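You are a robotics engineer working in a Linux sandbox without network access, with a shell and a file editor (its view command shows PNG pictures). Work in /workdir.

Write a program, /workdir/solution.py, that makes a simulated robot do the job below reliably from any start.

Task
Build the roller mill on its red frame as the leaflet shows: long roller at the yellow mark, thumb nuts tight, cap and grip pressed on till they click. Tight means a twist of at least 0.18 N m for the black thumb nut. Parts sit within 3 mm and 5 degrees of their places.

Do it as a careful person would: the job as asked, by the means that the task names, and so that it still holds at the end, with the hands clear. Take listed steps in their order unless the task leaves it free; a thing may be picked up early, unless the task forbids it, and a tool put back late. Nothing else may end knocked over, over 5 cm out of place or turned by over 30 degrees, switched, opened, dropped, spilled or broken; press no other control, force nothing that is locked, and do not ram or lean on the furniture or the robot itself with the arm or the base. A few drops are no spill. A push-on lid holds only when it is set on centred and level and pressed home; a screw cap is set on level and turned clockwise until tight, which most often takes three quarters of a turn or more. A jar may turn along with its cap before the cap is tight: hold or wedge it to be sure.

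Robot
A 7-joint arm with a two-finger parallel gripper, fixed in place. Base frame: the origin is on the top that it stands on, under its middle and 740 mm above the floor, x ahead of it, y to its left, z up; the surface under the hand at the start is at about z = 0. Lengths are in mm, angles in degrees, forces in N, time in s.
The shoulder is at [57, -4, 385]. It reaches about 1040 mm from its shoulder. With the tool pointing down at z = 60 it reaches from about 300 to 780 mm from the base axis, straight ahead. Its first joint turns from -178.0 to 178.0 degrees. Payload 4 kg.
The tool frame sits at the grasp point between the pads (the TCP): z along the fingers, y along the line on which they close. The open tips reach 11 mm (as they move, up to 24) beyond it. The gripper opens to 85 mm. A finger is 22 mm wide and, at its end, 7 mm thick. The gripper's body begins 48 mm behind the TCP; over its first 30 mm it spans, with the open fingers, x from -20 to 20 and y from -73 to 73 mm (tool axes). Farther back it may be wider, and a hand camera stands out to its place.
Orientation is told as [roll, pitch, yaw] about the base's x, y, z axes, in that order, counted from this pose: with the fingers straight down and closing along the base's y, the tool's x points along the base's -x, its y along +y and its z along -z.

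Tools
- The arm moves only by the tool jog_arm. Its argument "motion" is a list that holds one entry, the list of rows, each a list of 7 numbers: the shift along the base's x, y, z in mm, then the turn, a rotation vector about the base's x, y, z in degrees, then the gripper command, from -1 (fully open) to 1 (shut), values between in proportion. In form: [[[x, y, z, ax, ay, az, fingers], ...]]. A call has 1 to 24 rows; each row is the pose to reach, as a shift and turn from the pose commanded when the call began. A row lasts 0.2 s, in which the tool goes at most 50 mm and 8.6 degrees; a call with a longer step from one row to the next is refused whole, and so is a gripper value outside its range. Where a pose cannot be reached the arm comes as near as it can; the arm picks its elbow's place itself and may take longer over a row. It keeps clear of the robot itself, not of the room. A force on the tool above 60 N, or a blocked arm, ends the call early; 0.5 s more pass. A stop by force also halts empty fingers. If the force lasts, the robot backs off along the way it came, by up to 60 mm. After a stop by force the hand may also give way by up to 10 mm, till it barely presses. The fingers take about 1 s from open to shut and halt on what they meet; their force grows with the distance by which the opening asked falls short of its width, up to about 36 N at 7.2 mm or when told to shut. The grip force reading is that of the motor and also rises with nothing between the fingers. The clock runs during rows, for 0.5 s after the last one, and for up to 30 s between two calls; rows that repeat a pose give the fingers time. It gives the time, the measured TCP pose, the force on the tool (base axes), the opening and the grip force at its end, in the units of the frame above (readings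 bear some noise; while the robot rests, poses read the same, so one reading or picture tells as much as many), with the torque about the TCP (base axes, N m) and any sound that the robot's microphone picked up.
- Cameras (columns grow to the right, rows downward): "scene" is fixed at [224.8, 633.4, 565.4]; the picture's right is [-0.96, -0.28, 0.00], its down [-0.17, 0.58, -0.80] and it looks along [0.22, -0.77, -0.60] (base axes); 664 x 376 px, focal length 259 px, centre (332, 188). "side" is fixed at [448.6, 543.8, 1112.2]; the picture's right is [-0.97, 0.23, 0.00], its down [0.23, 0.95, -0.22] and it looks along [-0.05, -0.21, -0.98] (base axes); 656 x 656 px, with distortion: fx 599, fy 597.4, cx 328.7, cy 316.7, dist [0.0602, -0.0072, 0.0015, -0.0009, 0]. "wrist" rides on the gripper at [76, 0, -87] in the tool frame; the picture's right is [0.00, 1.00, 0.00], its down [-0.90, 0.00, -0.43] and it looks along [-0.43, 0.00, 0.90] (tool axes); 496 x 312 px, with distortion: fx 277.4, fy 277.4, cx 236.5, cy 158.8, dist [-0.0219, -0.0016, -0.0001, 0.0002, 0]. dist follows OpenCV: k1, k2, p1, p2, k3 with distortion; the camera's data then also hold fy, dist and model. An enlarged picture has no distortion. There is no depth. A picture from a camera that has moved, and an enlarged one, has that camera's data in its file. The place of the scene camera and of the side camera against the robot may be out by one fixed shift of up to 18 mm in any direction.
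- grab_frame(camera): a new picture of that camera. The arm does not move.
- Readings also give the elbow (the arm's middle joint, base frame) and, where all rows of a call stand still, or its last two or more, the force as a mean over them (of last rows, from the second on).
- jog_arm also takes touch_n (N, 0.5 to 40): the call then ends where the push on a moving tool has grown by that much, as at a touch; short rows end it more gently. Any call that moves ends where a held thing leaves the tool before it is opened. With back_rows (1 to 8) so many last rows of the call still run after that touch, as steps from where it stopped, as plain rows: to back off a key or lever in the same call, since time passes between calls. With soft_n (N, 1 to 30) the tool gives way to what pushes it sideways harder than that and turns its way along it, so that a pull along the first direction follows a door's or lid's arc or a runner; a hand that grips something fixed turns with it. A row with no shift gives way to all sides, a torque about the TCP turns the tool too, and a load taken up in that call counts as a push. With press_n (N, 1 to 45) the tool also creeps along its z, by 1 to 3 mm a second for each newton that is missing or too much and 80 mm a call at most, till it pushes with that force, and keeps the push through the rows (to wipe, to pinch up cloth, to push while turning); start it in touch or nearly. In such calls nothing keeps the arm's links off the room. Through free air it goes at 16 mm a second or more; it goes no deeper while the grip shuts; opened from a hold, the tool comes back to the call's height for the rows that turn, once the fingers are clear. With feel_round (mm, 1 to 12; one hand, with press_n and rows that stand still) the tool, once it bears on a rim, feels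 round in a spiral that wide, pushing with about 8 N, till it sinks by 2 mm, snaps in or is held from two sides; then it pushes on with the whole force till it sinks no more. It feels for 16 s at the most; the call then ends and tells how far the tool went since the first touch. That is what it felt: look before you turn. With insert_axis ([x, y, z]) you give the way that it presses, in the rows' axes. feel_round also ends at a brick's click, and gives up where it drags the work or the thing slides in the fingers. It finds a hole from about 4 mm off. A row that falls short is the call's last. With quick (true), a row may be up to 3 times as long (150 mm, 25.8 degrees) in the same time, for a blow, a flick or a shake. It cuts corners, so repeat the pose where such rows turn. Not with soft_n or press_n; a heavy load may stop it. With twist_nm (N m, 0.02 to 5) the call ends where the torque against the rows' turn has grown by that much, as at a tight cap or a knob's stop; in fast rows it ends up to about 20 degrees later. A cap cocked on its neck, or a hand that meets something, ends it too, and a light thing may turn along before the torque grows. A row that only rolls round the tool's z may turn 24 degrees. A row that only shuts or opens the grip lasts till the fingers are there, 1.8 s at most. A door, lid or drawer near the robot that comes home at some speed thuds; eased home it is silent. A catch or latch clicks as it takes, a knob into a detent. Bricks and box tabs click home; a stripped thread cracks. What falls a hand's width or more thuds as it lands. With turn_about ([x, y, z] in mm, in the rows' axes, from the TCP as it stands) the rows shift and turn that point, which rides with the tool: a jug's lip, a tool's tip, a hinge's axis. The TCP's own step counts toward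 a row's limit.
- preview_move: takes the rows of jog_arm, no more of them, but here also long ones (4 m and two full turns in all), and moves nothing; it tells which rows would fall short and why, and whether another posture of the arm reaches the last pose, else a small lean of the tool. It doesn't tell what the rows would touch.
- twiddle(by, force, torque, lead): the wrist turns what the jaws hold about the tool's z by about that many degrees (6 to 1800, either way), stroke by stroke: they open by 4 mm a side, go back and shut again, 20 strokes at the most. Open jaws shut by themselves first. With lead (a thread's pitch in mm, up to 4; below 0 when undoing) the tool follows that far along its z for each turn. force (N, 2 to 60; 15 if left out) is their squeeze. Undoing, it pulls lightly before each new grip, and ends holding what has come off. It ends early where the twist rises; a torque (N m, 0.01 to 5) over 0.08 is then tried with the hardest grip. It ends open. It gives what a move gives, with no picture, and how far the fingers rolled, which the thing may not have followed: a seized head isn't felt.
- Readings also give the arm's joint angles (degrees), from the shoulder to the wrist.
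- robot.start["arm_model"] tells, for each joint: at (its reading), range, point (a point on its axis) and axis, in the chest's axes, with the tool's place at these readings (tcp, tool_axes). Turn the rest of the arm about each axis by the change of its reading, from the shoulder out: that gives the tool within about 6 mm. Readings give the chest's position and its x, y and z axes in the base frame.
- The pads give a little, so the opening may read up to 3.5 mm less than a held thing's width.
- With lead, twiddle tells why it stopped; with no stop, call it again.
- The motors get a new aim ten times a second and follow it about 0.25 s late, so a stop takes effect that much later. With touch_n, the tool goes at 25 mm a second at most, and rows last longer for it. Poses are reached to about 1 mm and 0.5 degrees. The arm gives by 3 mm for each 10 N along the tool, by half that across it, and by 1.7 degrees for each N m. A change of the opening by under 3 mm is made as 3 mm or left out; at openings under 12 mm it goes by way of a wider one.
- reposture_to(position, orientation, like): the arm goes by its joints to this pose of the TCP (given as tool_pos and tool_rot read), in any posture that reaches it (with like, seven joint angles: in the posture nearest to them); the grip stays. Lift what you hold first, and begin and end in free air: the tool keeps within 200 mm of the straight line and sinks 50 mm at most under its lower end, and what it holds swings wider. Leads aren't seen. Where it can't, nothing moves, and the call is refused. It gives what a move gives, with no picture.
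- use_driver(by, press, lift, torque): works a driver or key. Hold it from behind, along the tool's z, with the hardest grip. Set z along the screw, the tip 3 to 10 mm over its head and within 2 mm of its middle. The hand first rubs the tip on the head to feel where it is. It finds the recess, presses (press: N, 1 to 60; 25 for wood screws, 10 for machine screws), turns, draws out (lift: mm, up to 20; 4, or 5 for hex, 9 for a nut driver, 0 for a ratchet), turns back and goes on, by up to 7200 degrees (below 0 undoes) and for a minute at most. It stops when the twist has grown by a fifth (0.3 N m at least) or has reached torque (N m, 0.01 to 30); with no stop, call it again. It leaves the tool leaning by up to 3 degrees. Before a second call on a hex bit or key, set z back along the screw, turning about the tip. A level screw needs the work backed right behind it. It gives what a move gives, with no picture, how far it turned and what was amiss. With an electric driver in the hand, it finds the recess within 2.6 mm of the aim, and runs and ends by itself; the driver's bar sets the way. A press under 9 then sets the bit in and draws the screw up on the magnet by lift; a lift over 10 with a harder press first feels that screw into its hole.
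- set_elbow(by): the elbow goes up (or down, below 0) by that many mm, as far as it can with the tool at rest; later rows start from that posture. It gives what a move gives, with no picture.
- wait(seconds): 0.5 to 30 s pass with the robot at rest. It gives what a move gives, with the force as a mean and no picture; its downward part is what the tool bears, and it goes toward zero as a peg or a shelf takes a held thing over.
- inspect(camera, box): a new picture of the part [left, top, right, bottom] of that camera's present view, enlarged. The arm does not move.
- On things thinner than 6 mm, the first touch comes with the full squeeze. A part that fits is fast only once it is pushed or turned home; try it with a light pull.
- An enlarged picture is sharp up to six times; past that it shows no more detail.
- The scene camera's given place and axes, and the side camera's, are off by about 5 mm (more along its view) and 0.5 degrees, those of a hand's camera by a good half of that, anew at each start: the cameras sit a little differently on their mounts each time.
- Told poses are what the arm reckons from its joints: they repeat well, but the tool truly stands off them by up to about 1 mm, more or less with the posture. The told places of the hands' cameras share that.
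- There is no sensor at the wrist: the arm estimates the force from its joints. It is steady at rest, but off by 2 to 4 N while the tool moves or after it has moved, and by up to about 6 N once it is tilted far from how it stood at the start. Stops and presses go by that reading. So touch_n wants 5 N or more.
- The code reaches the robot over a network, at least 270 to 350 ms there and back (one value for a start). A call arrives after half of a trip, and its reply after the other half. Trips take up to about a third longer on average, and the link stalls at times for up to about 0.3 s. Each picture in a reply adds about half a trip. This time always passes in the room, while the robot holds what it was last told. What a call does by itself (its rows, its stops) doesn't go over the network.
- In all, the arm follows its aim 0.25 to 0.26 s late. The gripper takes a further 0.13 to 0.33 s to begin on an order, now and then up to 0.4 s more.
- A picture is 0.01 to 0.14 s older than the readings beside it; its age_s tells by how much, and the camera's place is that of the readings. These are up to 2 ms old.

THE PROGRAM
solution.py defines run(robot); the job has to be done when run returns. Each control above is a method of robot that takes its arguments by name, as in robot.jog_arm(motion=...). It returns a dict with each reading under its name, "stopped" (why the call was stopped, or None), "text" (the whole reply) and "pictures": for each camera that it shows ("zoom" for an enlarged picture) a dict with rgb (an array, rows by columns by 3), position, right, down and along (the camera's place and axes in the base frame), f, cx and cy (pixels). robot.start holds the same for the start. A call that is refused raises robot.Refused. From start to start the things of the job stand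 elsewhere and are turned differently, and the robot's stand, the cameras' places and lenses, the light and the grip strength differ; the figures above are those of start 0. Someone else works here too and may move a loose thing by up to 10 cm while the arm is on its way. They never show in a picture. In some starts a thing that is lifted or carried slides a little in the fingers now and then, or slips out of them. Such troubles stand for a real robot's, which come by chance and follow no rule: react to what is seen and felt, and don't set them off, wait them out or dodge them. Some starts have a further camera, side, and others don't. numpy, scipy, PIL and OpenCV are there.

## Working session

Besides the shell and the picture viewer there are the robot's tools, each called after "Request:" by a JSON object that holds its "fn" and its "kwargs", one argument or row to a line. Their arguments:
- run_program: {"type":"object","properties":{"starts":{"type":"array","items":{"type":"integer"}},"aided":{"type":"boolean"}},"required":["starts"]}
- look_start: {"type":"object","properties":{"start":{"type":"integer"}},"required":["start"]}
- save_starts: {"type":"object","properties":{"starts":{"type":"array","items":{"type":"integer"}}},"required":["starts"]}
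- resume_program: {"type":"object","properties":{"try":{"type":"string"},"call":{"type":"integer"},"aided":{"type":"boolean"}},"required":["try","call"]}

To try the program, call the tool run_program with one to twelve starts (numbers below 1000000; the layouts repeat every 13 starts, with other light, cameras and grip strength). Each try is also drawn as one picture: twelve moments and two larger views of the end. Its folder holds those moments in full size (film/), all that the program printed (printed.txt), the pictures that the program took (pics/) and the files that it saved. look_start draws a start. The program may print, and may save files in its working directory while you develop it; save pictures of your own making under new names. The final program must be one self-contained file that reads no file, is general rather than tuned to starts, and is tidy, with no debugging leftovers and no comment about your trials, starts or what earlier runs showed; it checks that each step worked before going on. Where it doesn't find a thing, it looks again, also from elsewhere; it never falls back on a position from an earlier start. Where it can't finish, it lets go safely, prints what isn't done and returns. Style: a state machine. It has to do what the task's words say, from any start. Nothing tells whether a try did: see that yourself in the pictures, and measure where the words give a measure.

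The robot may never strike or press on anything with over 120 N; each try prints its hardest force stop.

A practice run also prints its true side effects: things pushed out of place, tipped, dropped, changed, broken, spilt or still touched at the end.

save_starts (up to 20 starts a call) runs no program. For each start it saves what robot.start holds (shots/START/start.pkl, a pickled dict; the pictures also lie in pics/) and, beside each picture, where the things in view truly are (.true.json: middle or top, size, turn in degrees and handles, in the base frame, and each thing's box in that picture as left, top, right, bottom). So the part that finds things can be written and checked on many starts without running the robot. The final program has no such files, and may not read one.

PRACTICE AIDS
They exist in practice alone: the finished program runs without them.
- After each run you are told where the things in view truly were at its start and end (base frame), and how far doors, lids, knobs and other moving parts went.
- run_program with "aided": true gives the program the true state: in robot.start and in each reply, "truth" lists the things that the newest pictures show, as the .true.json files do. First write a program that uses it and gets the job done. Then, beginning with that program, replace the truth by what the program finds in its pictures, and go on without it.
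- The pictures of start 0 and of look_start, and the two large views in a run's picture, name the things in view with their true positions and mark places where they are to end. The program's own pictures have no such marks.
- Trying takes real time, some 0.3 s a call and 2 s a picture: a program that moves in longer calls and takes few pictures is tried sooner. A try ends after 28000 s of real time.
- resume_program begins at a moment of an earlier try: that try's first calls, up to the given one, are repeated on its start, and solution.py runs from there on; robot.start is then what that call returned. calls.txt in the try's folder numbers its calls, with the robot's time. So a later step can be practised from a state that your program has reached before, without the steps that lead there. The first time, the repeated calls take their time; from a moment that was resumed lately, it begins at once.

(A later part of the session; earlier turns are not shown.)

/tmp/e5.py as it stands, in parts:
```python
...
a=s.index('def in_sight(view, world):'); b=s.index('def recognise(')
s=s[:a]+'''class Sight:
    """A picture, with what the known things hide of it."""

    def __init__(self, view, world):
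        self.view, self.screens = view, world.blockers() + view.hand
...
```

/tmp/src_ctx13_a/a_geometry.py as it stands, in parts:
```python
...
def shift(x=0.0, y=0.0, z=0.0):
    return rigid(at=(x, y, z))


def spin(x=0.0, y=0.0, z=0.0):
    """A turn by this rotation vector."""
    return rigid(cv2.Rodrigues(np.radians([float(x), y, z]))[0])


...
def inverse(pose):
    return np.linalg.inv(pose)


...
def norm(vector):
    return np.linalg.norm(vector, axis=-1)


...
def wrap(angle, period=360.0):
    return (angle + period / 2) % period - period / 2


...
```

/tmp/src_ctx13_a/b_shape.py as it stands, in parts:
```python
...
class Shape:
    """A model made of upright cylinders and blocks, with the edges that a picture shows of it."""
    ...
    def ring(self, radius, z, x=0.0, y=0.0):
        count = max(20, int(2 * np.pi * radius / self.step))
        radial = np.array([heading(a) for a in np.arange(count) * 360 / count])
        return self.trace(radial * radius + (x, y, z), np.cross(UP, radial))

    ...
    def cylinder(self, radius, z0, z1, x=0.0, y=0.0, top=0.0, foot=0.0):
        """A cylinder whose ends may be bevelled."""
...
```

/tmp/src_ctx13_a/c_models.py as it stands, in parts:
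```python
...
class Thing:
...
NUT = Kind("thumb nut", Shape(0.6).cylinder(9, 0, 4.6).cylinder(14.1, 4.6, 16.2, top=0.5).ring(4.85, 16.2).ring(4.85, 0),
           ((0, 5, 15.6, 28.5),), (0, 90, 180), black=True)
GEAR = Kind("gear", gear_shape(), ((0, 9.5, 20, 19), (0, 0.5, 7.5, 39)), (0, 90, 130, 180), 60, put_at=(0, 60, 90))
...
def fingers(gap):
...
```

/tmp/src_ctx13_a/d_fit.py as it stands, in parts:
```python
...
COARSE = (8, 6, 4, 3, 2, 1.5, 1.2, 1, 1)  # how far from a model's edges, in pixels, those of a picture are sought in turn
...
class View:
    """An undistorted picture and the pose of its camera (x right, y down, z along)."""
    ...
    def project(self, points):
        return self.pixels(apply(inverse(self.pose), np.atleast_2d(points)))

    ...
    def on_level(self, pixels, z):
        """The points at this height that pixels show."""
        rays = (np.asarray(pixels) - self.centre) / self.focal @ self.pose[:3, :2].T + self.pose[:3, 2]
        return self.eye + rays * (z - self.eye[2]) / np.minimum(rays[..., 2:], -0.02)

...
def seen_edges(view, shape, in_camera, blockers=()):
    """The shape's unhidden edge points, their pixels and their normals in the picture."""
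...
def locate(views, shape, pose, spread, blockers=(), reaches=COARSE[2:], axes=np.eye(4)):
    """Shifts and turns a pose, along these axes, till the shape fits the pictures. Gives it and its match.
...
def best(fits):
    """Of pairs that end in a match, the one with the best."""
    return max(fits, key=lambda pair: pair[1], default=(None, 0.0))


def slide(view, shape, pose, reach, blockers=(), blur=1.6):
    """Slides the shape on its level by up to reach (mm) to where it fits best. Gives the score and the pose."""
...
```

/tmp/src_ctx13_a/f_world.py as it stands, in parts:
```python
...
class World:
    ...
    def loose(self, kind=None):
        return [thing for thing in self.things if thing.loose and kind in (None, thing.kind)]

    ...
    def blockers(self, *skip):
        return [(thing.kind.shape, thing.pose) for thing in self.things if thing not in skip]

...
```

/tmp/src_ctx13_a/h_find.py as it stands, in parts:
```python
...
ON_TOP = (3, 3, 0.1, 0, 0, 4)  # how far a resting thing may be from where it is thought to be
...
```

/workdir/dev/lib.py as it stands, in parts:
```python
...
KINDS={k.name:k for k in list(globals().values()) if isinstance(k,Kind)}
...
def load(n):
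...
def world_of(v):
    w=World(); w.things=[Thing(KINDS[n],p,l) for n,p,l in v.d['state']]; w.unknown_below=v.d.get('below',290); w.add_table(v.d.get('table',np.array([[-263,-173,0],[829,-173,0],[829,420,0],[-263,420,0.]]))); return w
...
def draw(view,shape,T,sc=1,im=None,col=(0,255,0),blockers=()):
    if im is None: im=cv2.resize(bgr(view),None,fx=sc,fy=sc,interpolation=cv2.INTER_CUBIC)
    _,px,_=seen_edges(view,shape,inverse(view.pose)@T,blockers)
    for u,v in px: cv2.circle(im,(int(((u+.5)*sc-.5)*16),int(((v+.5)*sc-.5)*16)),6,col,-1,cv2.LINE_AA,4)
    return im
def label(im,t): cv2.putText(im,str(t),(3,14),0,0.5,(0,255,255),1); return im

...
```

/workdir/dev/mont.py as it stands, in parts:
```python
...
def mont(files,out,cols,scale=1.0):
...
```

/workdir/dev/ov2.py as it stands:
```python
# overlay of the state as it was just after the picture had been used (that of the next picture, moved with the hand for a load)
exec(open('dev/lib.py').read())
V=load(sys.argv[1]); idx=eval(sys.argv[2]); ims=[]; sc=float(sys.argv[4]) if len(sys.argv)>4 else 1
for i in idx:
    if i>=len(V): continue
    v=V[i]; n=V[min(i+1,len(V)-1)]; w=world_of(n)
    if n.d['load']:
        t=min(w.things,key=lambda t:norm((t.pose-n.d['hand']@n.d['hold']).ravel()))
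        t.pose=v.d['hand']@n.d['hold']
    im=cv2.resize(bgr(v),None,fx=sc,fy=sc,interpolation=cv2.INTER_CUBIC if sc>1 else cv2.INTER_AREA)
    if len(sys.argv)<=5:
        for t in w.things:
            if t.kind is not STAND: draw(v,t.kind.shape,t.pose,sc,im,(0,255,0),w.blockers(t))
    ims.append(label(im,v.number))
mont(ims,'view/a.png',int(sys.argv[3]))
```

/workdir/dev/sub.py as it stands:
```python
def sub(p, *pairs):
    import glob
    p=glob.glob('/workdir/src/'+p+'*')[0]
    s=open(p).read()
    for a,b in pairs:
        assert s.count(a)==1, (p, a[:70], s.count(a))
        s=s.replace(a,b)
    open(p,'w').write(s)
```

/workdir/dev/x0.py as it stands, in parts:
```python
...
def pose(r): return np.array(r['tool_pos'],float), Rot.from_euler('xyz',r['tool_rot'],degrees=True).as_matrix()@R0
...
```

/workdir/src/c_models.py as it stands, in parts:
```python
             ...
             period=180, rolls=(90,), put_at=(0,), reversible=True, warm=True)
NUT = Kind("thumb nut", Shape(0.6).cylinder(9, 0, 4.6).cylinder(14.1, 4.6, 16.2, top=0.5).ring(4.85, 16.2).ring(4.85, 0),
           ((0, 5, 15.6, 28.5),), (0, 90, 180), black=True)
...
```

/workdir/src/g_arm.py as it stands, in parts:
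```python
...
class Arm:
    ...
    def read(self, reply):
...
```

```bash
cd /workdir; export OMP_NUM_THREADS=1; grep "\[313[4-9]\]\|\[314[0-9]\]\|\[315[0-5]\]" runs/042_start84/log.txt | cut -c1-170; python dev/ov2.py 42_84 "[302,305,306,307,313,321]" 3 1; grep -h "lowered to" runs/042_start{76,77,78,79,80,82,83,85,87}/log.txt | grep "above 2 " | cut -c1-120
```

```text
[3134]   sight 305 crank match 0.55 by [-0.58  0.24  0.07] -1.02
[3137]    read 2441.6 [445.2 279.7 218. ] F [ 0.  -3.4  1.1] gap 22.1  
[3138]    read 2442.9 [445.2 279.8 218.2] F [-0.2 -3.4  1. ] gap 22.1  
[3138]     settle [ 0.29  0.18 -0.08] [-0.15  0.04  0.16]
[3139]    read 2444.1 [445.3 280.  218. ] F [ 0.  -3.   1.6] gap 22.1  
[3140]    read 2445.4 [445.3 279.9 218.1] F [-0.1 -2.8  1.6] gap 22.1  
[3140]     settle [0.19 0.08 0.02] [ 0.27 -0.26 -0.36]
[3149]    read 2451.1 [446.4 280.2 191.3] F [ 0.7 -2.7  2.6] gap 22.1 stopped in row 20: the force on the tool changed by as much as was asked; the commanded pose now lie
[3149]   lowered to [1.04 0.4  5.19] above 2 F [ 0.7 -2.7  2.6]
[3149] TROUBLE the part would not go in 
[3149] STATE RECOVER grip
[3150]    read 2452.4 [445.8 279.5 192. ] F [ 1.  -2.8  1.6] gap 22.1  
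[3154]    read 2455.4 [445.6 279.6 234.2] F [-0.4 -3.3  0.4] gap 22.1  
[3155]    read 2456.7 [445.5 279.5 233.7] F [-0.4 -3.2  0.5] gap 22.1  
[3155]   load poor 307 0.53
[2513]   lowered to [0.72 0.06 2.15] above 2 F [-1.9  0.4 -0.1]
[2647]   lowered to [-0.59 -0.29  1.66] above 2 F [-1.8 -0.1  1.1]
[2570]   lowered to [-0.71  0.46  2.52] above 2 F [ 0.1 -1.6 -0.5]
[2698]   lowered to [-0.03  0.31  2.95] above 2 F [-1.2 -1.7 -1.2]
[2795]   lowered to [-0.07  0.32  2.36] above 2 F [-1.   1.5  3.5]
[2951]   lowered to [-0.05  0.36  2.15] above 2 F [-0.6 -0.7  2.3]
[2086]   lowered to [-0.72  0.38  2.2 ] above 2 F [ 0.9 -0.9 -0.1]
[2219]   lowered to [-0.72 -0.14  2.17] above 2 F [0.4 0.2 0.4]
[2078]   lowered to [ 0.55 -0.11  1.74] above 2 F [0.1 2.  0.8]
[2214]   lowered to [-0.36 -0.05  1.79] above 2 F [ 1.1  2.1 -0.8]
[2233]   lowered to [-0.22  0.25  2.27] above 2 F [ 0.3 -2.3 -0.9]
[2377]   lowered to [0.24 0.07 2.28] above 2 F [0.1 0.1 0.1]
[1990]   lowered to [0.92 0.16 2.13] above 2 F [-2.2 -0.7  0.9]
[2174]   lowered to [ 0.21 -0.45  2.7 ] above 2 F [-1.1 -0.2  2.2]
[2339]   lowered to [-0.01  0.4   1.63] above 2 F [2.5 0.2 1.2]
[2483]   lowered to [0.03 0.15 1.98] above 2 F [0. 1. 0.]
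[2236]   lowered to [0.2  0.32 1.75] above 2 F [ 1.7 -2.1  0.4]
[2405]   lowered to [-0.01 -0.56  2.12] above 2 F [-1.1 -1.4  1.1]
```

View /workdir/view/a.png

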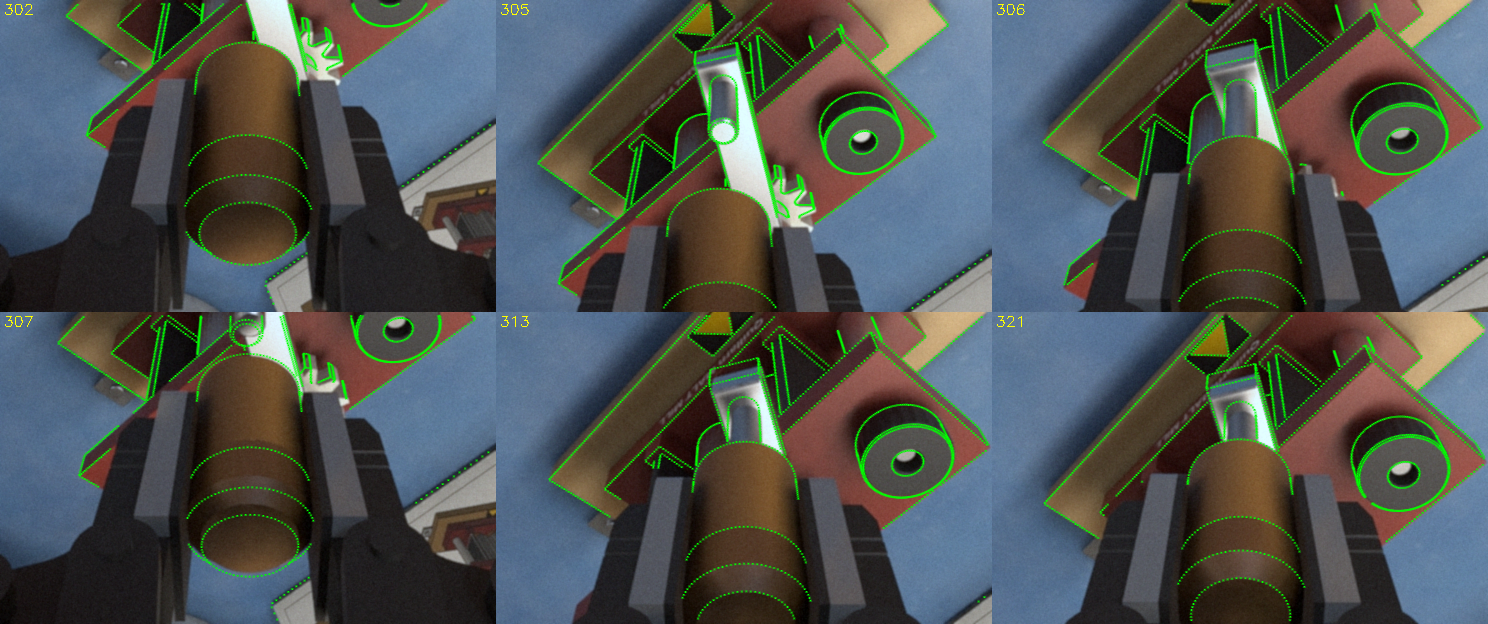

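```bash
cd /workdir; for s in 76 77 78 80 85; do echo == $s; awk '/STATE FIT grip/{f=1} /STATE CHECK grip/{if(f)exit} f' runs/042_start$s/log.txt | awk '/sight/{g=1} g' | grep -v settle | tail -n +6 | cut -c1-150 | head -14; done; grep "stopped in row 20" runs/042_start84/log.txt | tail -3 | cut -c1-420
```

```text
== 76
[2513]    read 1981.1 [441.9 282.6 187.7] F [-1.9  0.4 -0.1] gap 21.6  
[2513]   lowered to [0.72 0.06 2.15] above 2 F [-1.9  0.4 -0.1]
[2521]    read 1984.3 [442.9 284.7 176.8] F [-1.3  3.6  8.7] gap 21.6  
[2531]    read 1987.6 [443.4 284.9 174.4] F [-0.2  3.4 13. ] gap 21.1  
[2542]    read 1990.8 [444.4 284.6 171.9] F [-0.5  1.7 18.8] gap 21.1  heard: snap
[2546]    read 1992.1 [444.6 284.5 171.9] F [-0.1  1.2 19. ] gap 21.1  
[2549]    read 1993.1 [444.  284.9 172.7] F [ 0.8  1.9 12.5] gap 21.1  
[2553]    read 1994.4 [443.9 285.1 172.8] F [ 1.1  1.6 12.8] gap 21.1  
[2556]    read 1995.4 [443.3 284.7 173.9] F [1.9 1.9 6.3] gap 21.1  
[2559]    read 1996.7 [442.9 284.9 174. ] F [1.6 2.  6.4] gap 21.1  
[2562]    read 1997.7 [442.4 284.1 174.7] F [0.9 1.8 4.5] gap 21.1  
[2566]    read 1999.0 [442.4 284.1 174.9] F [0.9 1.8 4.4] gap 21.1  
[2569]    read 2000.0 [442.4 284.2 175.1] F [0.5 1.6 3.6] gap 21.1  
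[2572]    read 2001.4 [442.5 284.2 175.5] F [0.7 1.2 3.6] gap 21.1  
== 77
[2563]    read 2051.5 [441.7 281.8 215.9] F [ 0.2 -2.2 -0.4] gap 21.6  
[2564]    read 2052.9 [441.6 282.1 215.9] F [ 0.  -2.7  0.5] gap 21.6  
[2570]    read 2058.6 [440.2 281.3 186.3] F [ 0.1 -1.6 -0.5] gap 21.6  
[2570]   lowered to [-0.71  0.46  2.52] above 2 F [ 0.1 -1.6 -0.5]
[2576]    read 2061.9 [442.7 282.5 176.7] F [0.8 0.  8.8] gap 21.6  
[2586]    read 2065.2 [443.5 283.3 173.5] F [ 2.2 -1.4 13.7] gap 21.3  
[2597]    read 2068.4 [444.8 284.5 169.5] F [ 2.9  1.1 17.7] gap 21.3  heard: snap
[2601]    read 2069.8 [444.8 284.5 169.5] F [ 1.7  1.4 18.3] gap 21.3  
[2604]    read 2070.9 [444.6 284.3 170.3] F [3.2 3.  9.6] gap 21.3  
[2606]    read 2072.3 [444.1 284.7 170.4] F [ 2.8  3.4 10.2] gap 21.3  
[2609]    read 2073.4 [444.  284.4 171.4] F [1.2 2.4 7.1] gap 21.3  
[2613]    read 2074.7 [443.8 284.4 171.5] F [1.  2.3 6.8] gap 21.3  
[2616]    read 2075.8 [443.8 284.5 171.7] F [0.6 1.9 4.9] gap 21.3  
[2620]    read 2077.2 [443.8 284.6 171.8] F [0.9 1.9 4.6] gap 21.3  
== 78
[2786]    read 2287.0 [391.4 230.1 216.1] F [-1.  -0.3  1.5] gap 22.0  
[2787]    read 2288.4 [391.4 230.1 216.1] F [-1.  -0.3  1.4] gap 22.0  
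[2795]    read 2293.8 [390.6 229.7 186.5] F [-1.   1.5  3.5] gap 22.0  
[2795]   lowered to [-0.07  0.32  2.36] above 2 F [-1.   1.5  3.5]
[2803]    read 2297.1 [392.3 230.9 179.1] F [0.7 3.2 8. ] gap 22.0  
[2812]    read 2300.4 [392.8 231.7 173.5] F [ 0.8  2.8 13.5] gap 22.0  
[2822]    read 2303.6 [393.1 232.6 168.2] F [ 1.4  4.5 17.5] gap 22.0  heard: snap
[2826]    read 2305.0 [393.  232.7 168.1] F [ 1.   4.9 17.3] gap 21.6  
[2829]    read 2306.0 [393.3 232.1 169.6] F [1.3 4.2 9.4] gap 21.6  
[2833]    read 2307.4 [393.2 232.1 169.6] F [1.1 4.4 9.7] gap 21.6  
[2836]    read 2308.5 [392.8 231.5 170.5] F [-0.5  4.1  5.9] gap 21.6  
[2840]    read 2309.8 [392.8 231.5 170.7] F [-0.5  4.2  6. ] gap 21.6  
[2842]    read 2310.8 [392.5 231.5 171.5] F [-0.7  3.3  4.2] gap 21.6  
[2845]    read 2312.3 [392.5 231.5 171.7] F [-0.5  3.3  4.6] gap 21.6  
== 80
[2085]    read 1804.8 [446.3 280.9 178.8] F [0.3 4.6 7.6] gap 21.6  
[2095]    read 1808.1 [447.5 282.  173.8] F [ 3.   4.5 12.5] gap 21.6  
[2106]    read 1811.4 [448.4 282.4 169.9] F [ 3.7  4.1 18.2] gap 21.6  heard: snap
[2109]    read 1812.7 [448.5 282.5 169.9] F [ 3.2  4.5 18.1] gap 21.6  
[2112]    read 1813.8 [448.3 282.3 171.1] F [2.4 4.3 9.8] gap 21.6  
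[2115]    read 1815.1 [448.2 282.4 171.1] F [ 1.7  4.8 10.2] gap 21.6  
[2118]    read 1816.2 [448.1 282.4 171.8] F [1.6 3.9 6.1] gap 21.6  
[2122]    read 1817.5 [447.8 282.4 172. ] F [1.4 4.  6.2] gap 21.6  
[2125]    read 1818.6 [447.6 282.  172.6] F [2.1 3.2 2.7] gap 21.6  
[2128]    read 1820.0 [447.3 282.5 172.7] F [1.8 3.6 3.4] gap 21.6  
[2131]    read 1821.0 [447.4 282.3 173.1] F [1.3 3.4 2.2] gap 21.6  
[2135]    read 1822.4 [447.5 282.5 173.2] F [1.1 3.3 2.1] gap 21.6  
[2136]   load poor 191 0.25
[2147]   load 191 grip match 0.54 by [ 0.13 -0.   -1.45] [ -0.07 -12.35  -0.01] gap 21.6 F 2.1
== 85
[2328]    read 2050.7 [442.4 333.3 215. ] F [ 2.6 -0.5  0.4] gap 22.0  
[2329]    read 2052.0 [442.4 333.4 215. ] F [ 2.6 -0.5  0.4] gap 22.0  
[2339]    read 2057.4 [441.2 331.8 184.9] F [2.5 0.2 1.2] gap 22.0  
[2339]   lowered to [-0.01  0.4   1.63] above 2 F [2.5 0.2 1.2]
[2350]    read 2060.6 [443.3 333.1 176.8] F [2.3 0.6 8.2] gap 22.0  
[2361]    read 2063.9 [444.3 333.7 172.7] F [ 4.1  1.5 13.6] gap 22.0  
[2371]    read 2067.1 [444.3 333.4 169.7] F [ 4.   0.2 19.2] gap 22.0  heard: snap
[2376]    read 2068.5 [444.3 333.4 169.5] F [ 4.   0.7 18.5] gap 22.0  
[2380]    read 2069.5 [444.1 333.5 170.5] F [3.9 1.5 9.9] gap 22.0  
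[2385]    read 2070.9 [444.  333.5 170.6] F [ 3.6  1.8 10.1] gap 22.0  
[2389]    read 2071.9 [443.9 333.6 171.5] F [3.6 1.2 5.7] gap 22.0  
[2393]    read 2073.3 [443.6 333.8 171.5] F [3.4 1.3 6.2] gap 22.0  
[2396]    read 2074.4 [444.  333.4 172.3] F [3.8 0.6 3.7] gap 22.0  
[2399]    read 2075.7 [443.8 333.8 172.4] F [3.4 0.6 4.2] gap 22.0  
[3149]    read 2451.1 [446.4 280.2 191.3] F [ 0.7 -2.7  2.6] gap 22.1 stopped in row 20: the force on the tool changed by as much as was asked; the commanded pose now lies on the row's line, as far along as the tool got stopped in row 20: the force on the tool changed by as much as was asked; the commanded pose now lies on the row's line, as far along as the tool got
[3369]    read 2664.4 [448.  280.  192.3] F [ 0.6 -4.3  2.9] gap 21.6 stopped in row 20: the force on the tool changed by as much as was asked; the commanded pose now lies on the row's line, as far along as the tool got stopped in row 20: the force on the tool changed by as much as was asked; the commanded pose now lies on the row's line, as far along as the tool got
```

```bash
cd /workdir; cat src/d_*; export OMP_NUM_THREADS=1; python dev/ov2.py 42_81 "[179,180,181,213,330,351,182,184,214]" 3 1 raw
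```

```text
# ---------------------------------------------------------------- pictures and edge fitting

COARSE = (8, 6, 4, 3, 2, 1.5, 1.2, 1, 1)  # how far from a model's edges, in pixels, those of a picture are sought in turn
WEAK_MATCH, GOOD_MATCH, CLEAR_MATCH = 0.28, 0.4, 0.5  # shares of a model's edges that the pictures show
TABLE_BLUE = 0.4


class View:
    """An undistorted picture and the pose of its camera (x right, y down, z along)."""

    def __init__(self, picture, told=None, correction=np.eye(4), cast=0.0):
        axes = np.array([picture["right"], picture["down"], picture["along"]]).T
        self.told = rigid(Rotation.from_matrix(axes).as_matrix(), picture["position"]) if told is None else told
        self.correct(correction)
        self.rgb = np.asarray(picture["rgb"], np.float32) * np.exp(np.float32([cast, 0, -cast]) / 2)
        self.focal, self.centre = picture["f"], np.array([picture["cx"], picture["cy"]]) - 0.5
        self.size = np.array(self.rgb.shape[1::-1])
        self.hand = []  # the fingers, where they are in the picture
        self.fields = {}

    def correct(self, correction):
        self.pose = self.told @ correction
        self.eye = self.pose[:3, 3]
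        vars(self).pop("ground", None)

    def two_tone(self, mask):
        """The same view with a mask in place of its picture."""
        view = copy(self)
        view.rgb, view.fields = np.dstack([mask * np.float32(100) + 50] * 3), {}
        return view

    def pixels(self, in_camera):
        return in_camera[:, :2] / np.maximum(in_camera[:, 2:], 1.0) * self.focal + self.centre

    def project(self, points):
        return self.pixels(apply(inverse(self.pose), np.atleast_2d(points)))

    def covers(self, pixels, border=3):
        return np.all((pixels > border) & (pixels < self.size - 1 - border), axis=-1)

    def on_level(self, pixels, z):
        """The points at this height that pixels show."""
        rays = (np.asarray(pixels) - self.centre) / self.focal @ self.pose[:3, :2].T + self.pose[:3, 2]
        return self.eye + rays * (z - self.eye[2]) / np.minimum(rays[..., 2:], -0.02)

    @cached_property
    def ground(self):
        """For each pixel, the point that it would show of a bare table."""
        return self.on_level(np.dstack(np.meshgrid(*map(np.arange, self.size))), 0.0)

    @cached_property
    def blueness(self):
        """About TABLE_BLUE on the table, 0 on grey things, below -0.3 on warm ones."""
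        smooth = cv2.GaussianBlur(self.rgb, (0, 0), 0.9) + 10
        return np.log(smooth[..., 2] / smooth[..., 0])

    def covered(self, blockers, grow):
        """The pixels in which these things stand before the table."""
        ground = self.ground[::2, ::2]
        coarse = hidden(blockers, ground.reshape(-1, 3), self.eye, grow).reshape(ground.shape[:2])
        return coarse.repeat(2, 0).repeat(2, 1)[:self.size[1], :self.size[0]]

    def field(self, blur):
        """The colour structure tensor (xx, yy, xy), in units of the picture's grain."""
        if blur not in self.fields:
            smooth = cv2.GaussianBlur(np.sqrt(self.rgb + 6), (0, 0), blur)
            gx, gy = cv2.Scharr(smooth, -1, 1, 0) / 32, cv2.Scharr(smooth, -1, 0, 1) / 32
            tensor = np.dstack([(gx * gx).sum(2), (gy * gy).sum(2), (gx * gy).sum(2)])
            grain = 6 * np.median(tensor[..., 0] + tensor[..., 1]) + (0.08 / blur) ** 2
            self.fields[blur] = (tensor / grain).astype(np.float32)
        return self.fields[blur]


def colour_cast(picture):
    """How much too blue a camera's pictures are, judging by the table, which is the bluest wide area near it."""
    view = View(picture)
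    near = view.blueness[norm(view.ground - view.eye) < 900]
    return float(np.clip(1.1 * (np.median(near[near > np.percentile(near, 92) - 0.15]) - TABLE_BLUE), -0.3, 0.3))


def sample(image, pixels):
    pixels = np.atleast_3d(pixels.astype(np.float32)) if pixels.ndim == 3 else pixels.astype(np.float32)[:, None]
    return cv2.remap(image, pixels, None, cv2.INTER_LINEAR, borderMode=cv2.BORDER_CONSTANT)


def hidden(blockers, points, eye, grow=0.4):
    """Whether any of the (shape, pose) pairs lies between each point and the eye."""
    covered = np.zeros(len(points), bool)
    for shape, pose in blockers:
        local, own_eye = apply(inverse(pose), points), apply(inverse(pose), eye)
        middle, radius = shape.ball
        rays = unit(local - own_eye)
        near = ~covered & (norm(np.cross(rays, middle - own_eye)) < radius + grow)
        if near.any():
            covered[near] = shape.hides(local[near], own_eye, grow)
    return covered


def seen_edges(view, shape, in_camera, blockers=()):
    """The shape's unhidden edge points, their pixels and their normals in the picture."""
    points, tangents = shape.edges(inverse(in_camera)[:3, 3])
    pixels = view.pixels(apply(in_camera, points))
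    along = unit(view.pixels(apply(in_camera, points + 0.2 * tangents)) - pixels)
    free = view.covers(pixels)
    free[free] = ~hidden([*blockers, *view.hand], apply(view.pose @ in_camera, points[free]), view.eye)
    return points[free], pixels[free], along[free, ::-1] * (1, -1)


def edge_offsets(view, pixels, normals, reach):
    """How far along each normal the likeliest edge lies, and how clear it is (0 to 1)."""
    offsets = np.arange(-np.ceil(2 * reach) - 1, np.ceil(2 * reach) + 1.5, 1.0)
    tensor = sample(view.field(1.0), pixels[:, None] + offsets[:, None] * normals[:, None])
    nx, ny = normals[:, :1], normals[:, 1:]
    across = np.maximum(tensor[..., 0] * nx * nx + tensor[..., 1] * ny * ny + 2 * tensor[..., 2] * nx * ny, 0)
    total = tensor[..., 0] + tensor[..., 1]
    strength = np.sqrt(across)
    before, here, after = strength[:, :-2], strength[:, 1:-1], strength[:, 2:]
    clear = (across / (total + 1) * (across / (total + 1e-6)) ** 3)[:, 1:-1] * ((here >= before) & (here > after))
    place = offsets[1:-1] + np.clip(0.5 * (before - after) / np.minimum(before - 2 * here + after, -1e-6), -0.5, 0.5)
    best = np.argmax(clear * (here + 1e-6) ** 0.25 * np.exp(-0.5 * (place / reach) ** 2), axis=1)
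    rows = np.arange(len(pixels))
    return place[rows, best], clear[rows, best]


def agreement(offsets, clear):
    """How well each point of a model's edges lies on an edge of the picture, from 0 to 1."""
    return clear * np.exp(-0.5 * (offsets / 1.2) ** 2)


def evenness(view, shape, pose, blockers):
    """The match of those of a shape's edges that run the worst way, as a share of the match of all."""
    _, pixels, normals = seen_edges(view, shape, inverse(view.pose) @ pose, blockers)
    if len(pixels) < 8:
        return 0.0
    agreed = agreement(*edge_offsets(view, pixels, normals, 1))
    weights = (normals @ np.array([heading(a)[:2] for a in range(0, 180, 20)]).T) ** 6 + 1e-6
    return (agreed @ weights / weights.sum(0)).min() / max(agreed.mean(), 0.01)


def adjust(terms, spread, reaches=COARSE[2:]):
    """Finds the parameters that lay models on their edges.

    A term is (view, shape, function from the parameters to the shape's pose in the camera, blockers);
    spread tells how far each parameter may lie from zero. Gives the parameters and each term's match.
    """
    spread = np.asarray(spread, float)
    values, matches = np.zeros(len(spread)), []
    for reach in reaches:
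        normal, right, matches = np.diag(spread ** -2.0), -values * spread ** -2.0, []
        for view, shape, place, blockers in terms:
            points, pixels, normals = seen_edges(view, shape, place(values), blockers)
            if len(points) < 8:
                matches.append(0.0)
                continue
            offsets, clear = edge_offsets(view, pixels, normals, reach)
            slopes = np.array([np.sum((view.pixels(apply(place(values + 0.01 * e), points)) - pixels) * normals, 1) / 0.01
                               for e in np.eye(len(spread))]).T
            weights = clear / (1 + (offsets / (0.7 * reach)) ** 2) ** 2 * min(1, 150 / len(points)) / reach ** 2
            normal += slopes.T @ (slopes * weights[:, None])
            right += slopes.T @ (offsets * weights)
            matches.append(float(agreement(offsets, clear).mean()))
        values = values + np.linalg.solve(normal, right)
    return values, matches


def locate(views, shape, pose, spread, blockers=(), reaches=COARSE[2:], axes=np.eye(4)):
    """Shifts and turns a pose, along these axes, till the shape fits the pictures. Gives it and its match.

    A spread of nine values also lets the later pictures be shifted against the first.
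    """
    pivot = rigid(axes[:3, :3], apply(pose, shape.ball[0]))
    from_pivot = inverse(pivot) @ pose

    def placer(view):
        to_view, later = inverse(view.pose) @ pivot, view is not views[0]
        return lambda values: to_view @ shift(*values[6:] * later) @ nudge(values[:6]) @ from_pivot

    values, matches = adjust([(view, shape, placer(view), blockers) for view in views], np.maximum(spread, 1e-3), reaches)
    return pivot @ nudge(values[:6]) @ from_pivot, float(np.mean(matches))


def best(fits):
    """Of pairs that end in a match, the one with the best."""
    return max(fits, key=lambda pair: pair[1], default=(None, 0.0))


def slide(view, shape, pose, reach, blockers=(), blur=1.6):
    """Slides the shape on its level by up to reach (mm) to where it fits best. Gives the score and the pose."""
    points, pixels, normals = seen_edges(view, shape, inverse(view.pose) @ pose, blockers)
    if len(pixels) < 12:
        return 0.0, pose
    every = max(1, len(pixels) // 160)
    pixels, normals = pixels[::every], normals[::every]
    stride = max(1, int(blur))
    span = int(min(reach * view.focal / norm(pose[:3, 3] - view.eye), 250) / stride) + 1
    tensor = view.field(blur)[::stride, ::stride]
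    total = tensor[..., 0] + tensor[..., 1] + 2
    cosine, sine = (np.pad(part / total, span + 1) for part in (tensor[..., 0] - tensor[..., 1], 2 * tensor[..., 2]))
    score = np.zeros((2 * span + 1, 2 * span + 1), np.float32)
    for (u, v), (nx, ny) in zip(np.rint(pixels / stride).astype(int) + 1, normals.astype(np.float32)):
        window = np.s_[v:v + 2 * span + 1, u:u + 2 * span + 1]
        score += (nx * nx - ny * ny) * cosine[window] + 2 * nx * ny * sine[window]
    v, u = np.unravel_index(np.argmax(score), score.shape)
    middle = apply(pose, points.mean(0))
    moved = view.on_level(view.project(middle)[0] + (np.array([u, v]) - span) * stride, middle[2])
    return float(score[v, u] / len(pixels)), shift(*(moved - middle)) @ pose


def locate_near(view, shape, pose, spread, blockers):
    """Locates a shape; where it does not fit well, also from where it slides to within a few millimetres."""
    fits = [locate([view], shape, pose, spread, blockers, COARSE[1:])]
    if fits[0][1] < CLEAR_MATCH:
        fits.append(locate([view], shape, slide(view, shape, pose, 4, blockers, 2.0)[1], spread, blockers, COARSE[1:]))
    return best(fits)


def triangulate(views, shape, pose, reaches, blockers):
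    """Shifts a pose to where the rays meet on which two pictures show the shape. Gives the score and the pose."""
    slid = [slide(view, shape, pose, reach, blockers, 2.0) for view, reach in zip(views, reaches)]
    rays = [unit(apply(there, shape.ball[0]) - view.eye) for view, (_, there) in zip(views, slid)]
    across = [np.eye(3) - np.outer(ray, ray) for ray in rays]
    middle = np.linalg.lstsq(sum(across), sum(each @ view.eye for each, view in zip(across, views)), rcond=None)[0]
    return sum(score for score, _ in slid), shift(*middle - apply(pose, shape.ball[0])) @ pose
```

View /workdir/view/a.png

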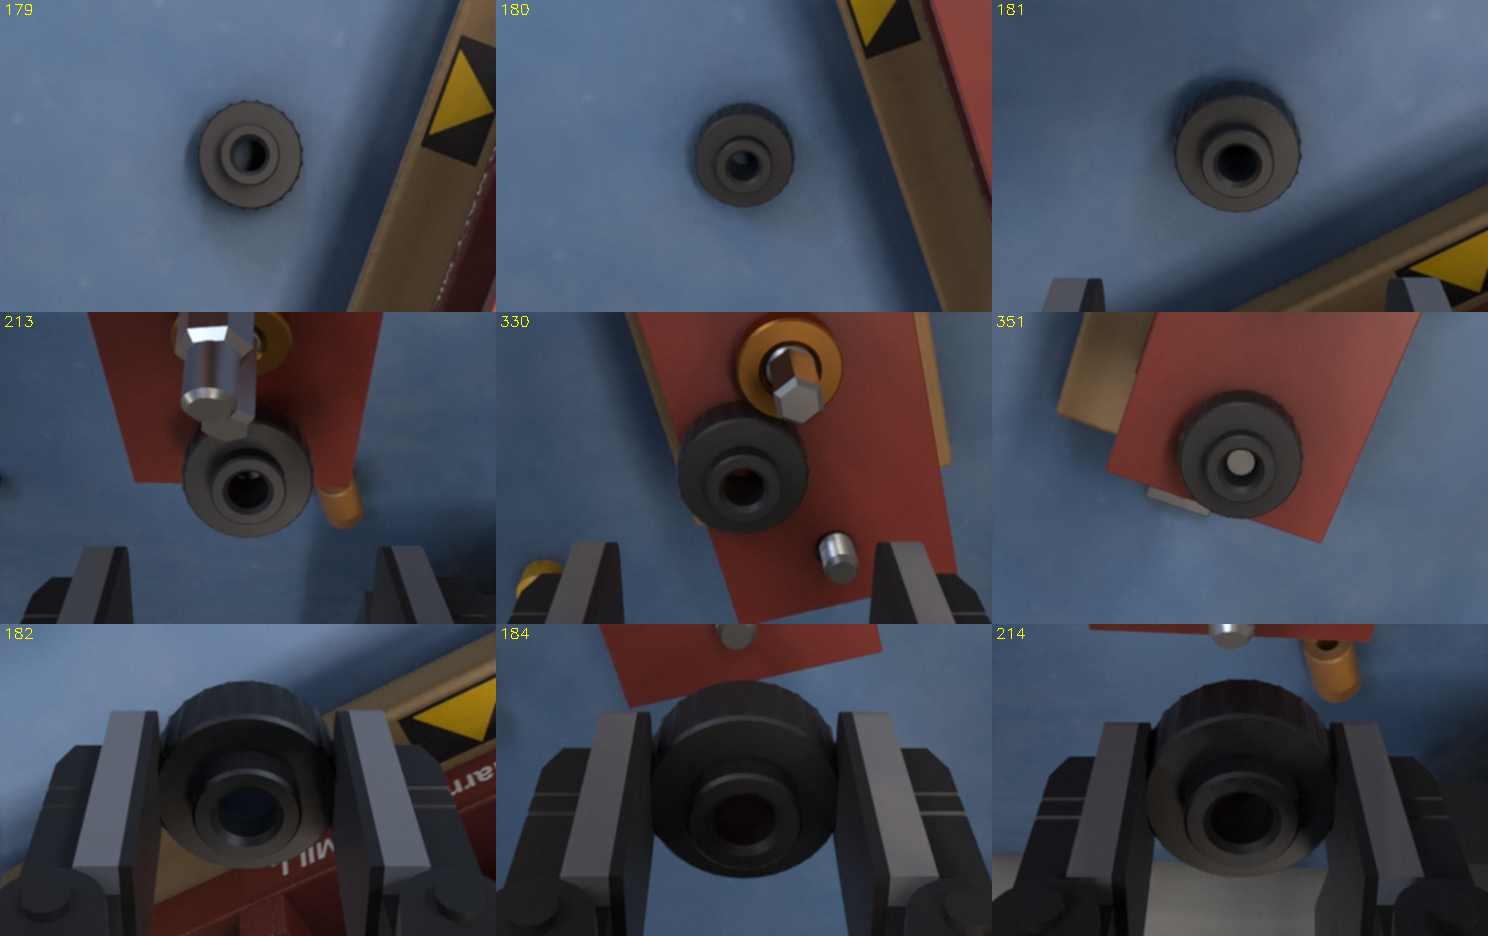

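```bash
cd /workdir; export OMP_NUM_THREADS=1; sed -n 1,136p src/b_shape.py | grep -n "def cylinder" -A22; cat > /tmp/n1.py <<'E'
exec(open('dev/lib.py').read())
V=load('42_81')
items=[]
for i in (179,180,181,213,330,351,182,184,214):
    v=V[i]; w=world_of(v)
    if v.d['load']: P=v.d['hand']@v.d['hold']
    else:
        c=v.on_level(v.size/2,10) if i<200 else v.on_level(v.size/2,125)
        N=[t for t in w.things if t.kind is NUT]
        P=min(N,key=lambda t:norm(v.project(t.middle)[0]-v.size/2)).pose if i>=181 else None
    items.append([i,v,P,w])
for it in items[:2]: it[2]=items[2][2]
def score(sh,show=False):
    out=[];ims=[]
    for i,v,P,w in items:
        up=Thing(NUT,P).upended
        if v.d['load']: up=shift(z=4.6)@up
        bl=[(t.kind.shape,t.pose) for t in w.things if t.kind is not NUT]
        up=slide(v,sh,up,6,bl,2.0)[1]
        p,m=locate([v],sh,up,(2,2,0.1 if i<182 else 1.5,0,0,0),bl,COARSE)
        out.append(m)
        if show: ims.append(label(draw(v,sh,p,1,blockers=bl),i))
    if show: cv2.imwrite('view/a.png',mont(ims,3) if True else 0)
    return np.array(out)
if __name__=='__main__':
  for r,h,ch,hole in [(9,4.6,0,4.85),(8,4.6,0,4.85),(8,4.6,0.8,4.85),(8,4,0,4.85),(8,5,0,4.85),(7.7,4.6,0,4.85),(8.3,4.6,0,4.85),(8,4.6,0,4.3),(8,4.6,0,5.3),(8,4.6,0.5,4.85),(8,4.2,0,4.85)]:
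    sh=Shape(0.6).cylinder(r,0,h,foot=ch).cylinder(14.1,h,16.2,top=0.5).ring(4.85,16.2).ring(hole,0)
    s=score(sh); print(r,h,ch,hole,s.round(2),s.mean().round(3))
E
python /tmp/n1.py; cat dev/mont.py
```

```text
46:    def cylinder(self, radius, z0, z1, x=0.0, y=0.0, top=0.0, foot=0.0):
47-        """A cylinder whose ends may be bevelled."""
48-        self.flanks.append((x, y, radius, z0 + foot, z1 - top))
49-        self.core(radius, z0 + foot, z1 - top, x, y)
50-        self.ring(radius, z0 + foot, x, y).ring(radius, z1 - top, x, y)
51-        if top:
52-            self.core(radius - top, z1 - top, z1, x, y).ring(radius - top, z1, x, y)
53-        if foot:
54-            self.core(radius - foot, z0, z0 + foot, x, y).ring(radius - foot, z0, x, y)
55-        return self
56-
57-    def solid(self, x0, x1, y0, y1, z0, z1):
58-        self.blocks.append(np.sort([(x0, y0, z0), (x1, y1, z1)], axis=0))
59-        return self
60-
61-    def block(self, x0, x1, y0, y1, z0, z1):
62-        for x, y in product((x0, x1), (y0, y1)):
63-            self.line((x, y, z0), (x, y, z1))
64-        return self.solid(x0, x1, y0, y1, z0, z1).rectangle(x0, x1, y0, y1, z0).rectangle(x0, x1, y0, y1, z1)
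65-
66-    def edges(self, eye):
67-        """Points and directions of the edges that are seen from this place."""
68-        points, tangents = [self.points], [self.tangents]
9 4.6 0 4.85 [0.57 0.55 0.4  0.42 0.39 0.   0.21 0.4  0.23] 0.351
8 4.6 0 4.85 [0.63 0.64 0.54 0.56 0.6  0.   0.31 0.51 0.41] 0.467
8 4.6 0.8 4.85 [0.62 0.63 0.54 0.51 0.47 0.   0.32 0.44 0.31] 0.426
8 4 0 4.85 [0.63 0.63 0.5  0.59 0.57 0.   0.28 0.46 0.25] 0.435
8 5 0 4.85 [0.64 0.66 0.58 0.5  0.6  0.   0.29 0.49 0.47] 0.469
7.7 4.6 0 4.85 [0.65 0.67 0.56 0.54 0.59 0.   0.29 0.56 0.36] 0.469
8.3 4.6 0 4.85 [0.57 0.61 0.5  0.54 0.51 0.   0.25 0.56 0.51] 0.451
8 4.6 0 4.3 [0.6  0.67 0.57 0.55 0.66 0.   0.33 0.52 0.46] 0.485
8 4.6 0 5.3 [0.62 0.67 0.58 0.57 0.58 0.   0.31 0.51 0.4 ] 0.47
8 4.6 0.5 4.85 [0.64 0.66 0.55 0.55 0.51 0.   0.28 0.48 0.34] 0.447
8 4.2 0 4.85 [0.65 0.63 0.51 0.59 0.58 0.   0.29 0.49 0.31] 0.449
import sys,cv2,numpy as np
def mont(files,out,cols,scale=1.0):
    ims=[cv2.imread(f) if isinstance(f,str) else f for f in files]
    ims=[cv2.resize(i,None,fx=scale,fy=scale,interpolation=cv2.INTER_AREA if scale<1 else cv2.INTER_CUBIC) for i in ims]
    h=max(i.shape[0] for i in ims);w=max(i.shape[1] for i in ims)
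    rows=(len(ims)+cols-1)//cols
    M=np.zeros((rows*h,cols*w,3),np.uint8)
    for k,i in enumerate(ims):
        M[k//cols*h:k//cols*h+i.shape[0],k%cols*w:k%cols*w+i.shape[1]]=i
        if isinstance(files[k],str): cv2.putText(M,files[k][-28:],(k%cols*w+3,k//cols*h+12),0,0.4,(0,255,255),1)
    cv2.imwrite(out,M)
if __name__=='__main__':
    mont(sys.argv[4:],sys.argv[1],int(sys.argv[2]),float(sys.argv[3]))
```

```bash
cd /workdir; export OMP_NUM_THREADS=1; python - <<'E'
exec(open('dev/sub.py').read())
sub('c_',('Shape(0.6).cylinder(9, 0, 4.6).cylinder(14.1, 4.6, 16.2, top=0.5).ring(4.85, 16.2).ring(4.85, 0)','Shape(0.6).cylinder(7.9, 0, 4.8).cylinder(14.1, 4.8, 16.2, top=0.5).ring(4.85, 16.2).ring(4.3, 0)'))
E
cat > /tmp/n2.py <<'E'
exec(open('dev/lib.py').read())
import re
out=[]
for d in sorted(glob.glob('runs/0[34][0-9]_start*')):
    n=int(d[5:8])
    if n<32 or n%2!=int(sys.argv[1]): continue
    try: L=open(d+'/log.txt').read()
    except: continue
    hits=[(int(a),b) for a,b in re.findall(r'refit (\d+) (thumb nut|cap|grip|gear|bush) match',L)]
    if not hits: continue
    name=f"{n}_{d.split('start')[1]}"
    raw=[]
    with open(d+'/views.pkl','rb') as f:
        while True:
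            try: raw.append(pickle.load(f))
            except EOFError: break
    cast=0
    def mk(dd,cast):
        t=dd['told']; pic=dict(rgb=cv2.imdecode(dd['png'],1),right=t[:3,0],down=t[:3,1],along=t[:3,2],position=t[:3,3],f=dd['f'],cx=dd['c'][0]+.5,cy=dd['c'][1]+.5)
        v=View(pic,None,inverse(t)@dd['pose'],cast); v.hand=[(fingers(round(dd['gap'],1)),dd['hand'])]; v.d=dd; return v
    for i,k in hits:
        if k in('bush','gear') and i%3: continue
        v=mk(raw[i],0); w=world_of(v); kind=KINDS[k]
        c=[t for t in w.loose(kind)]
        if not c: continue
        t=min(c,key=lambda t:norm(v.project(t.middle)[0]-v.size/2))
        if abs(wrap(t.tilt,90))>5: continue
        bl=w.blockers(t); sh=kind.shape
        p,m=best(locate([v],sh,s,ON_TOP,bl,COARSE[1:]) for s in [t.pose]+[slide(v,sh,t.pose@spin(z=y),9,bl,2.0)[1] for y in (range(-30,30,10) if kind is GEAR else [0])])
        o,om=locate([v],sh,slide(v,sh,Thing(kind,p).upended,9,bl,2.0)[1],ON_TOP,bl,COARSE[1:])
        cnt=lambda q:len(seen_edges(v,sh,inverse(v.pose)@q,bl)[0])
        out.append((name,i,k,round(t.tilt),m,cnt(p),om,cnt(o)))
pickle.dump(out,open(f'/tmp/n2_{sys.argv[1]}.pkl','wb'))
E
(python /tmp/n2.py 0 & python /tmp/n2.py 1; wait); cat > /tmp/n3.py <<'E'
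import pickle,numpy as np
R=pickle.load(open('/tmp/n2_0.pkl','rb'))+pickle.load(open('/tmp/n2_1.pkl','rb'))
for k in ('thumb nut','cap','grip','gear','bush'):
  for tilt in (0,90,180):
    r=[x for x in R if x[2]==k and abs(x[3]-tilt)<10 and max(x[4],x[6])>0.3]
    if not r: continue
    d=np.array([x[6]-x[4] for x in r]); ratio=np.array([x[7]/max(x[5],1) for x in r]); e=np.array([(x[6]-.25)*x[7]/max(x[5],1)-(x[4]-.25) for x in r])
    print(k,tilt,len(r),'diff',np.percentile(d,[0,50,95,100]).round(2),'n ratio',np.median(ratio).round(2),'evid',np.percentile(e,[0,50,95,100]).round(2))
    for x,dd,ee in sorted(zip(r,d,e),key=lambda z:-z[2])[:9]:
        if ee>-0.06: print('     ',x[0],x[1],round(x[4],2),x[5],round(x[6],2),x[7],round(dd,2),round(ee,2))
E
python /tmp/n3.py
```

```text
thumb nut 0 98 diff [-0.42 -0.26  0.06  0.22] n ratio 0.98 evid [-0.42 -0.26  0.04  0.22]
      42_81 718 0.41 444 0.64 436 0.22 0.22
      37_60 258 0.46 445 0.65 437 0.18 0.18
      42_81 181 0.4 445 0.58 436 0.18 0.18
      42_81 413 0.49 445 0.61 357 0.12 0.05
      42_81 708 0.49 444 0.6 360 0.11 0.05
      42_81 330 0.53 374 0.58 353 0.05 0.04
cap 0 43 diff [-0.46 -0.2  -0.1  -0.06] n ratio 0.86 evid [-0.44 -0.26 -0.16 -0.12]
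cap 90 2 diff [-0.22 -0.14 -0.07 -0.06] n ratio 0.89 evid [-0.21 -0.18 -0.17 -0.16]
grip 0 37 diff [-0.36 -0.3  -0.23 -0.23] n ratio 1.17 evid [-0.33 -0.27 -0.21 -0.2 ]
grip 90 53 diff [-0.36 -0.19 -0.11 -0.09] n ratio 1.15 evid [-0.33 -0.16 -0.11 -0.09]
gear 0 30 diff [-0.61 -0.54 -0.13 -0.09] n ratio 0.78 evid [-0.6  -0.52 -0.23 -0.19]
bush 0 61 diff [-0.63 -0.48 -0.39 -0.31] n ratio 1.15 evid [-0.64 -0.48 -0.39 -0.31]
bush 90 2 diff [-0.56 -0.5  -0.45 -0.44] n ratio 1.09 evid [-0.57 -0.51 -0.46 -0.45]
bush 180 3 diff [-0.57 -0.53 -0.53 -0.53] n ratio 0.92 evid [-0.56 -0.52 -0.52 -0.52]
```

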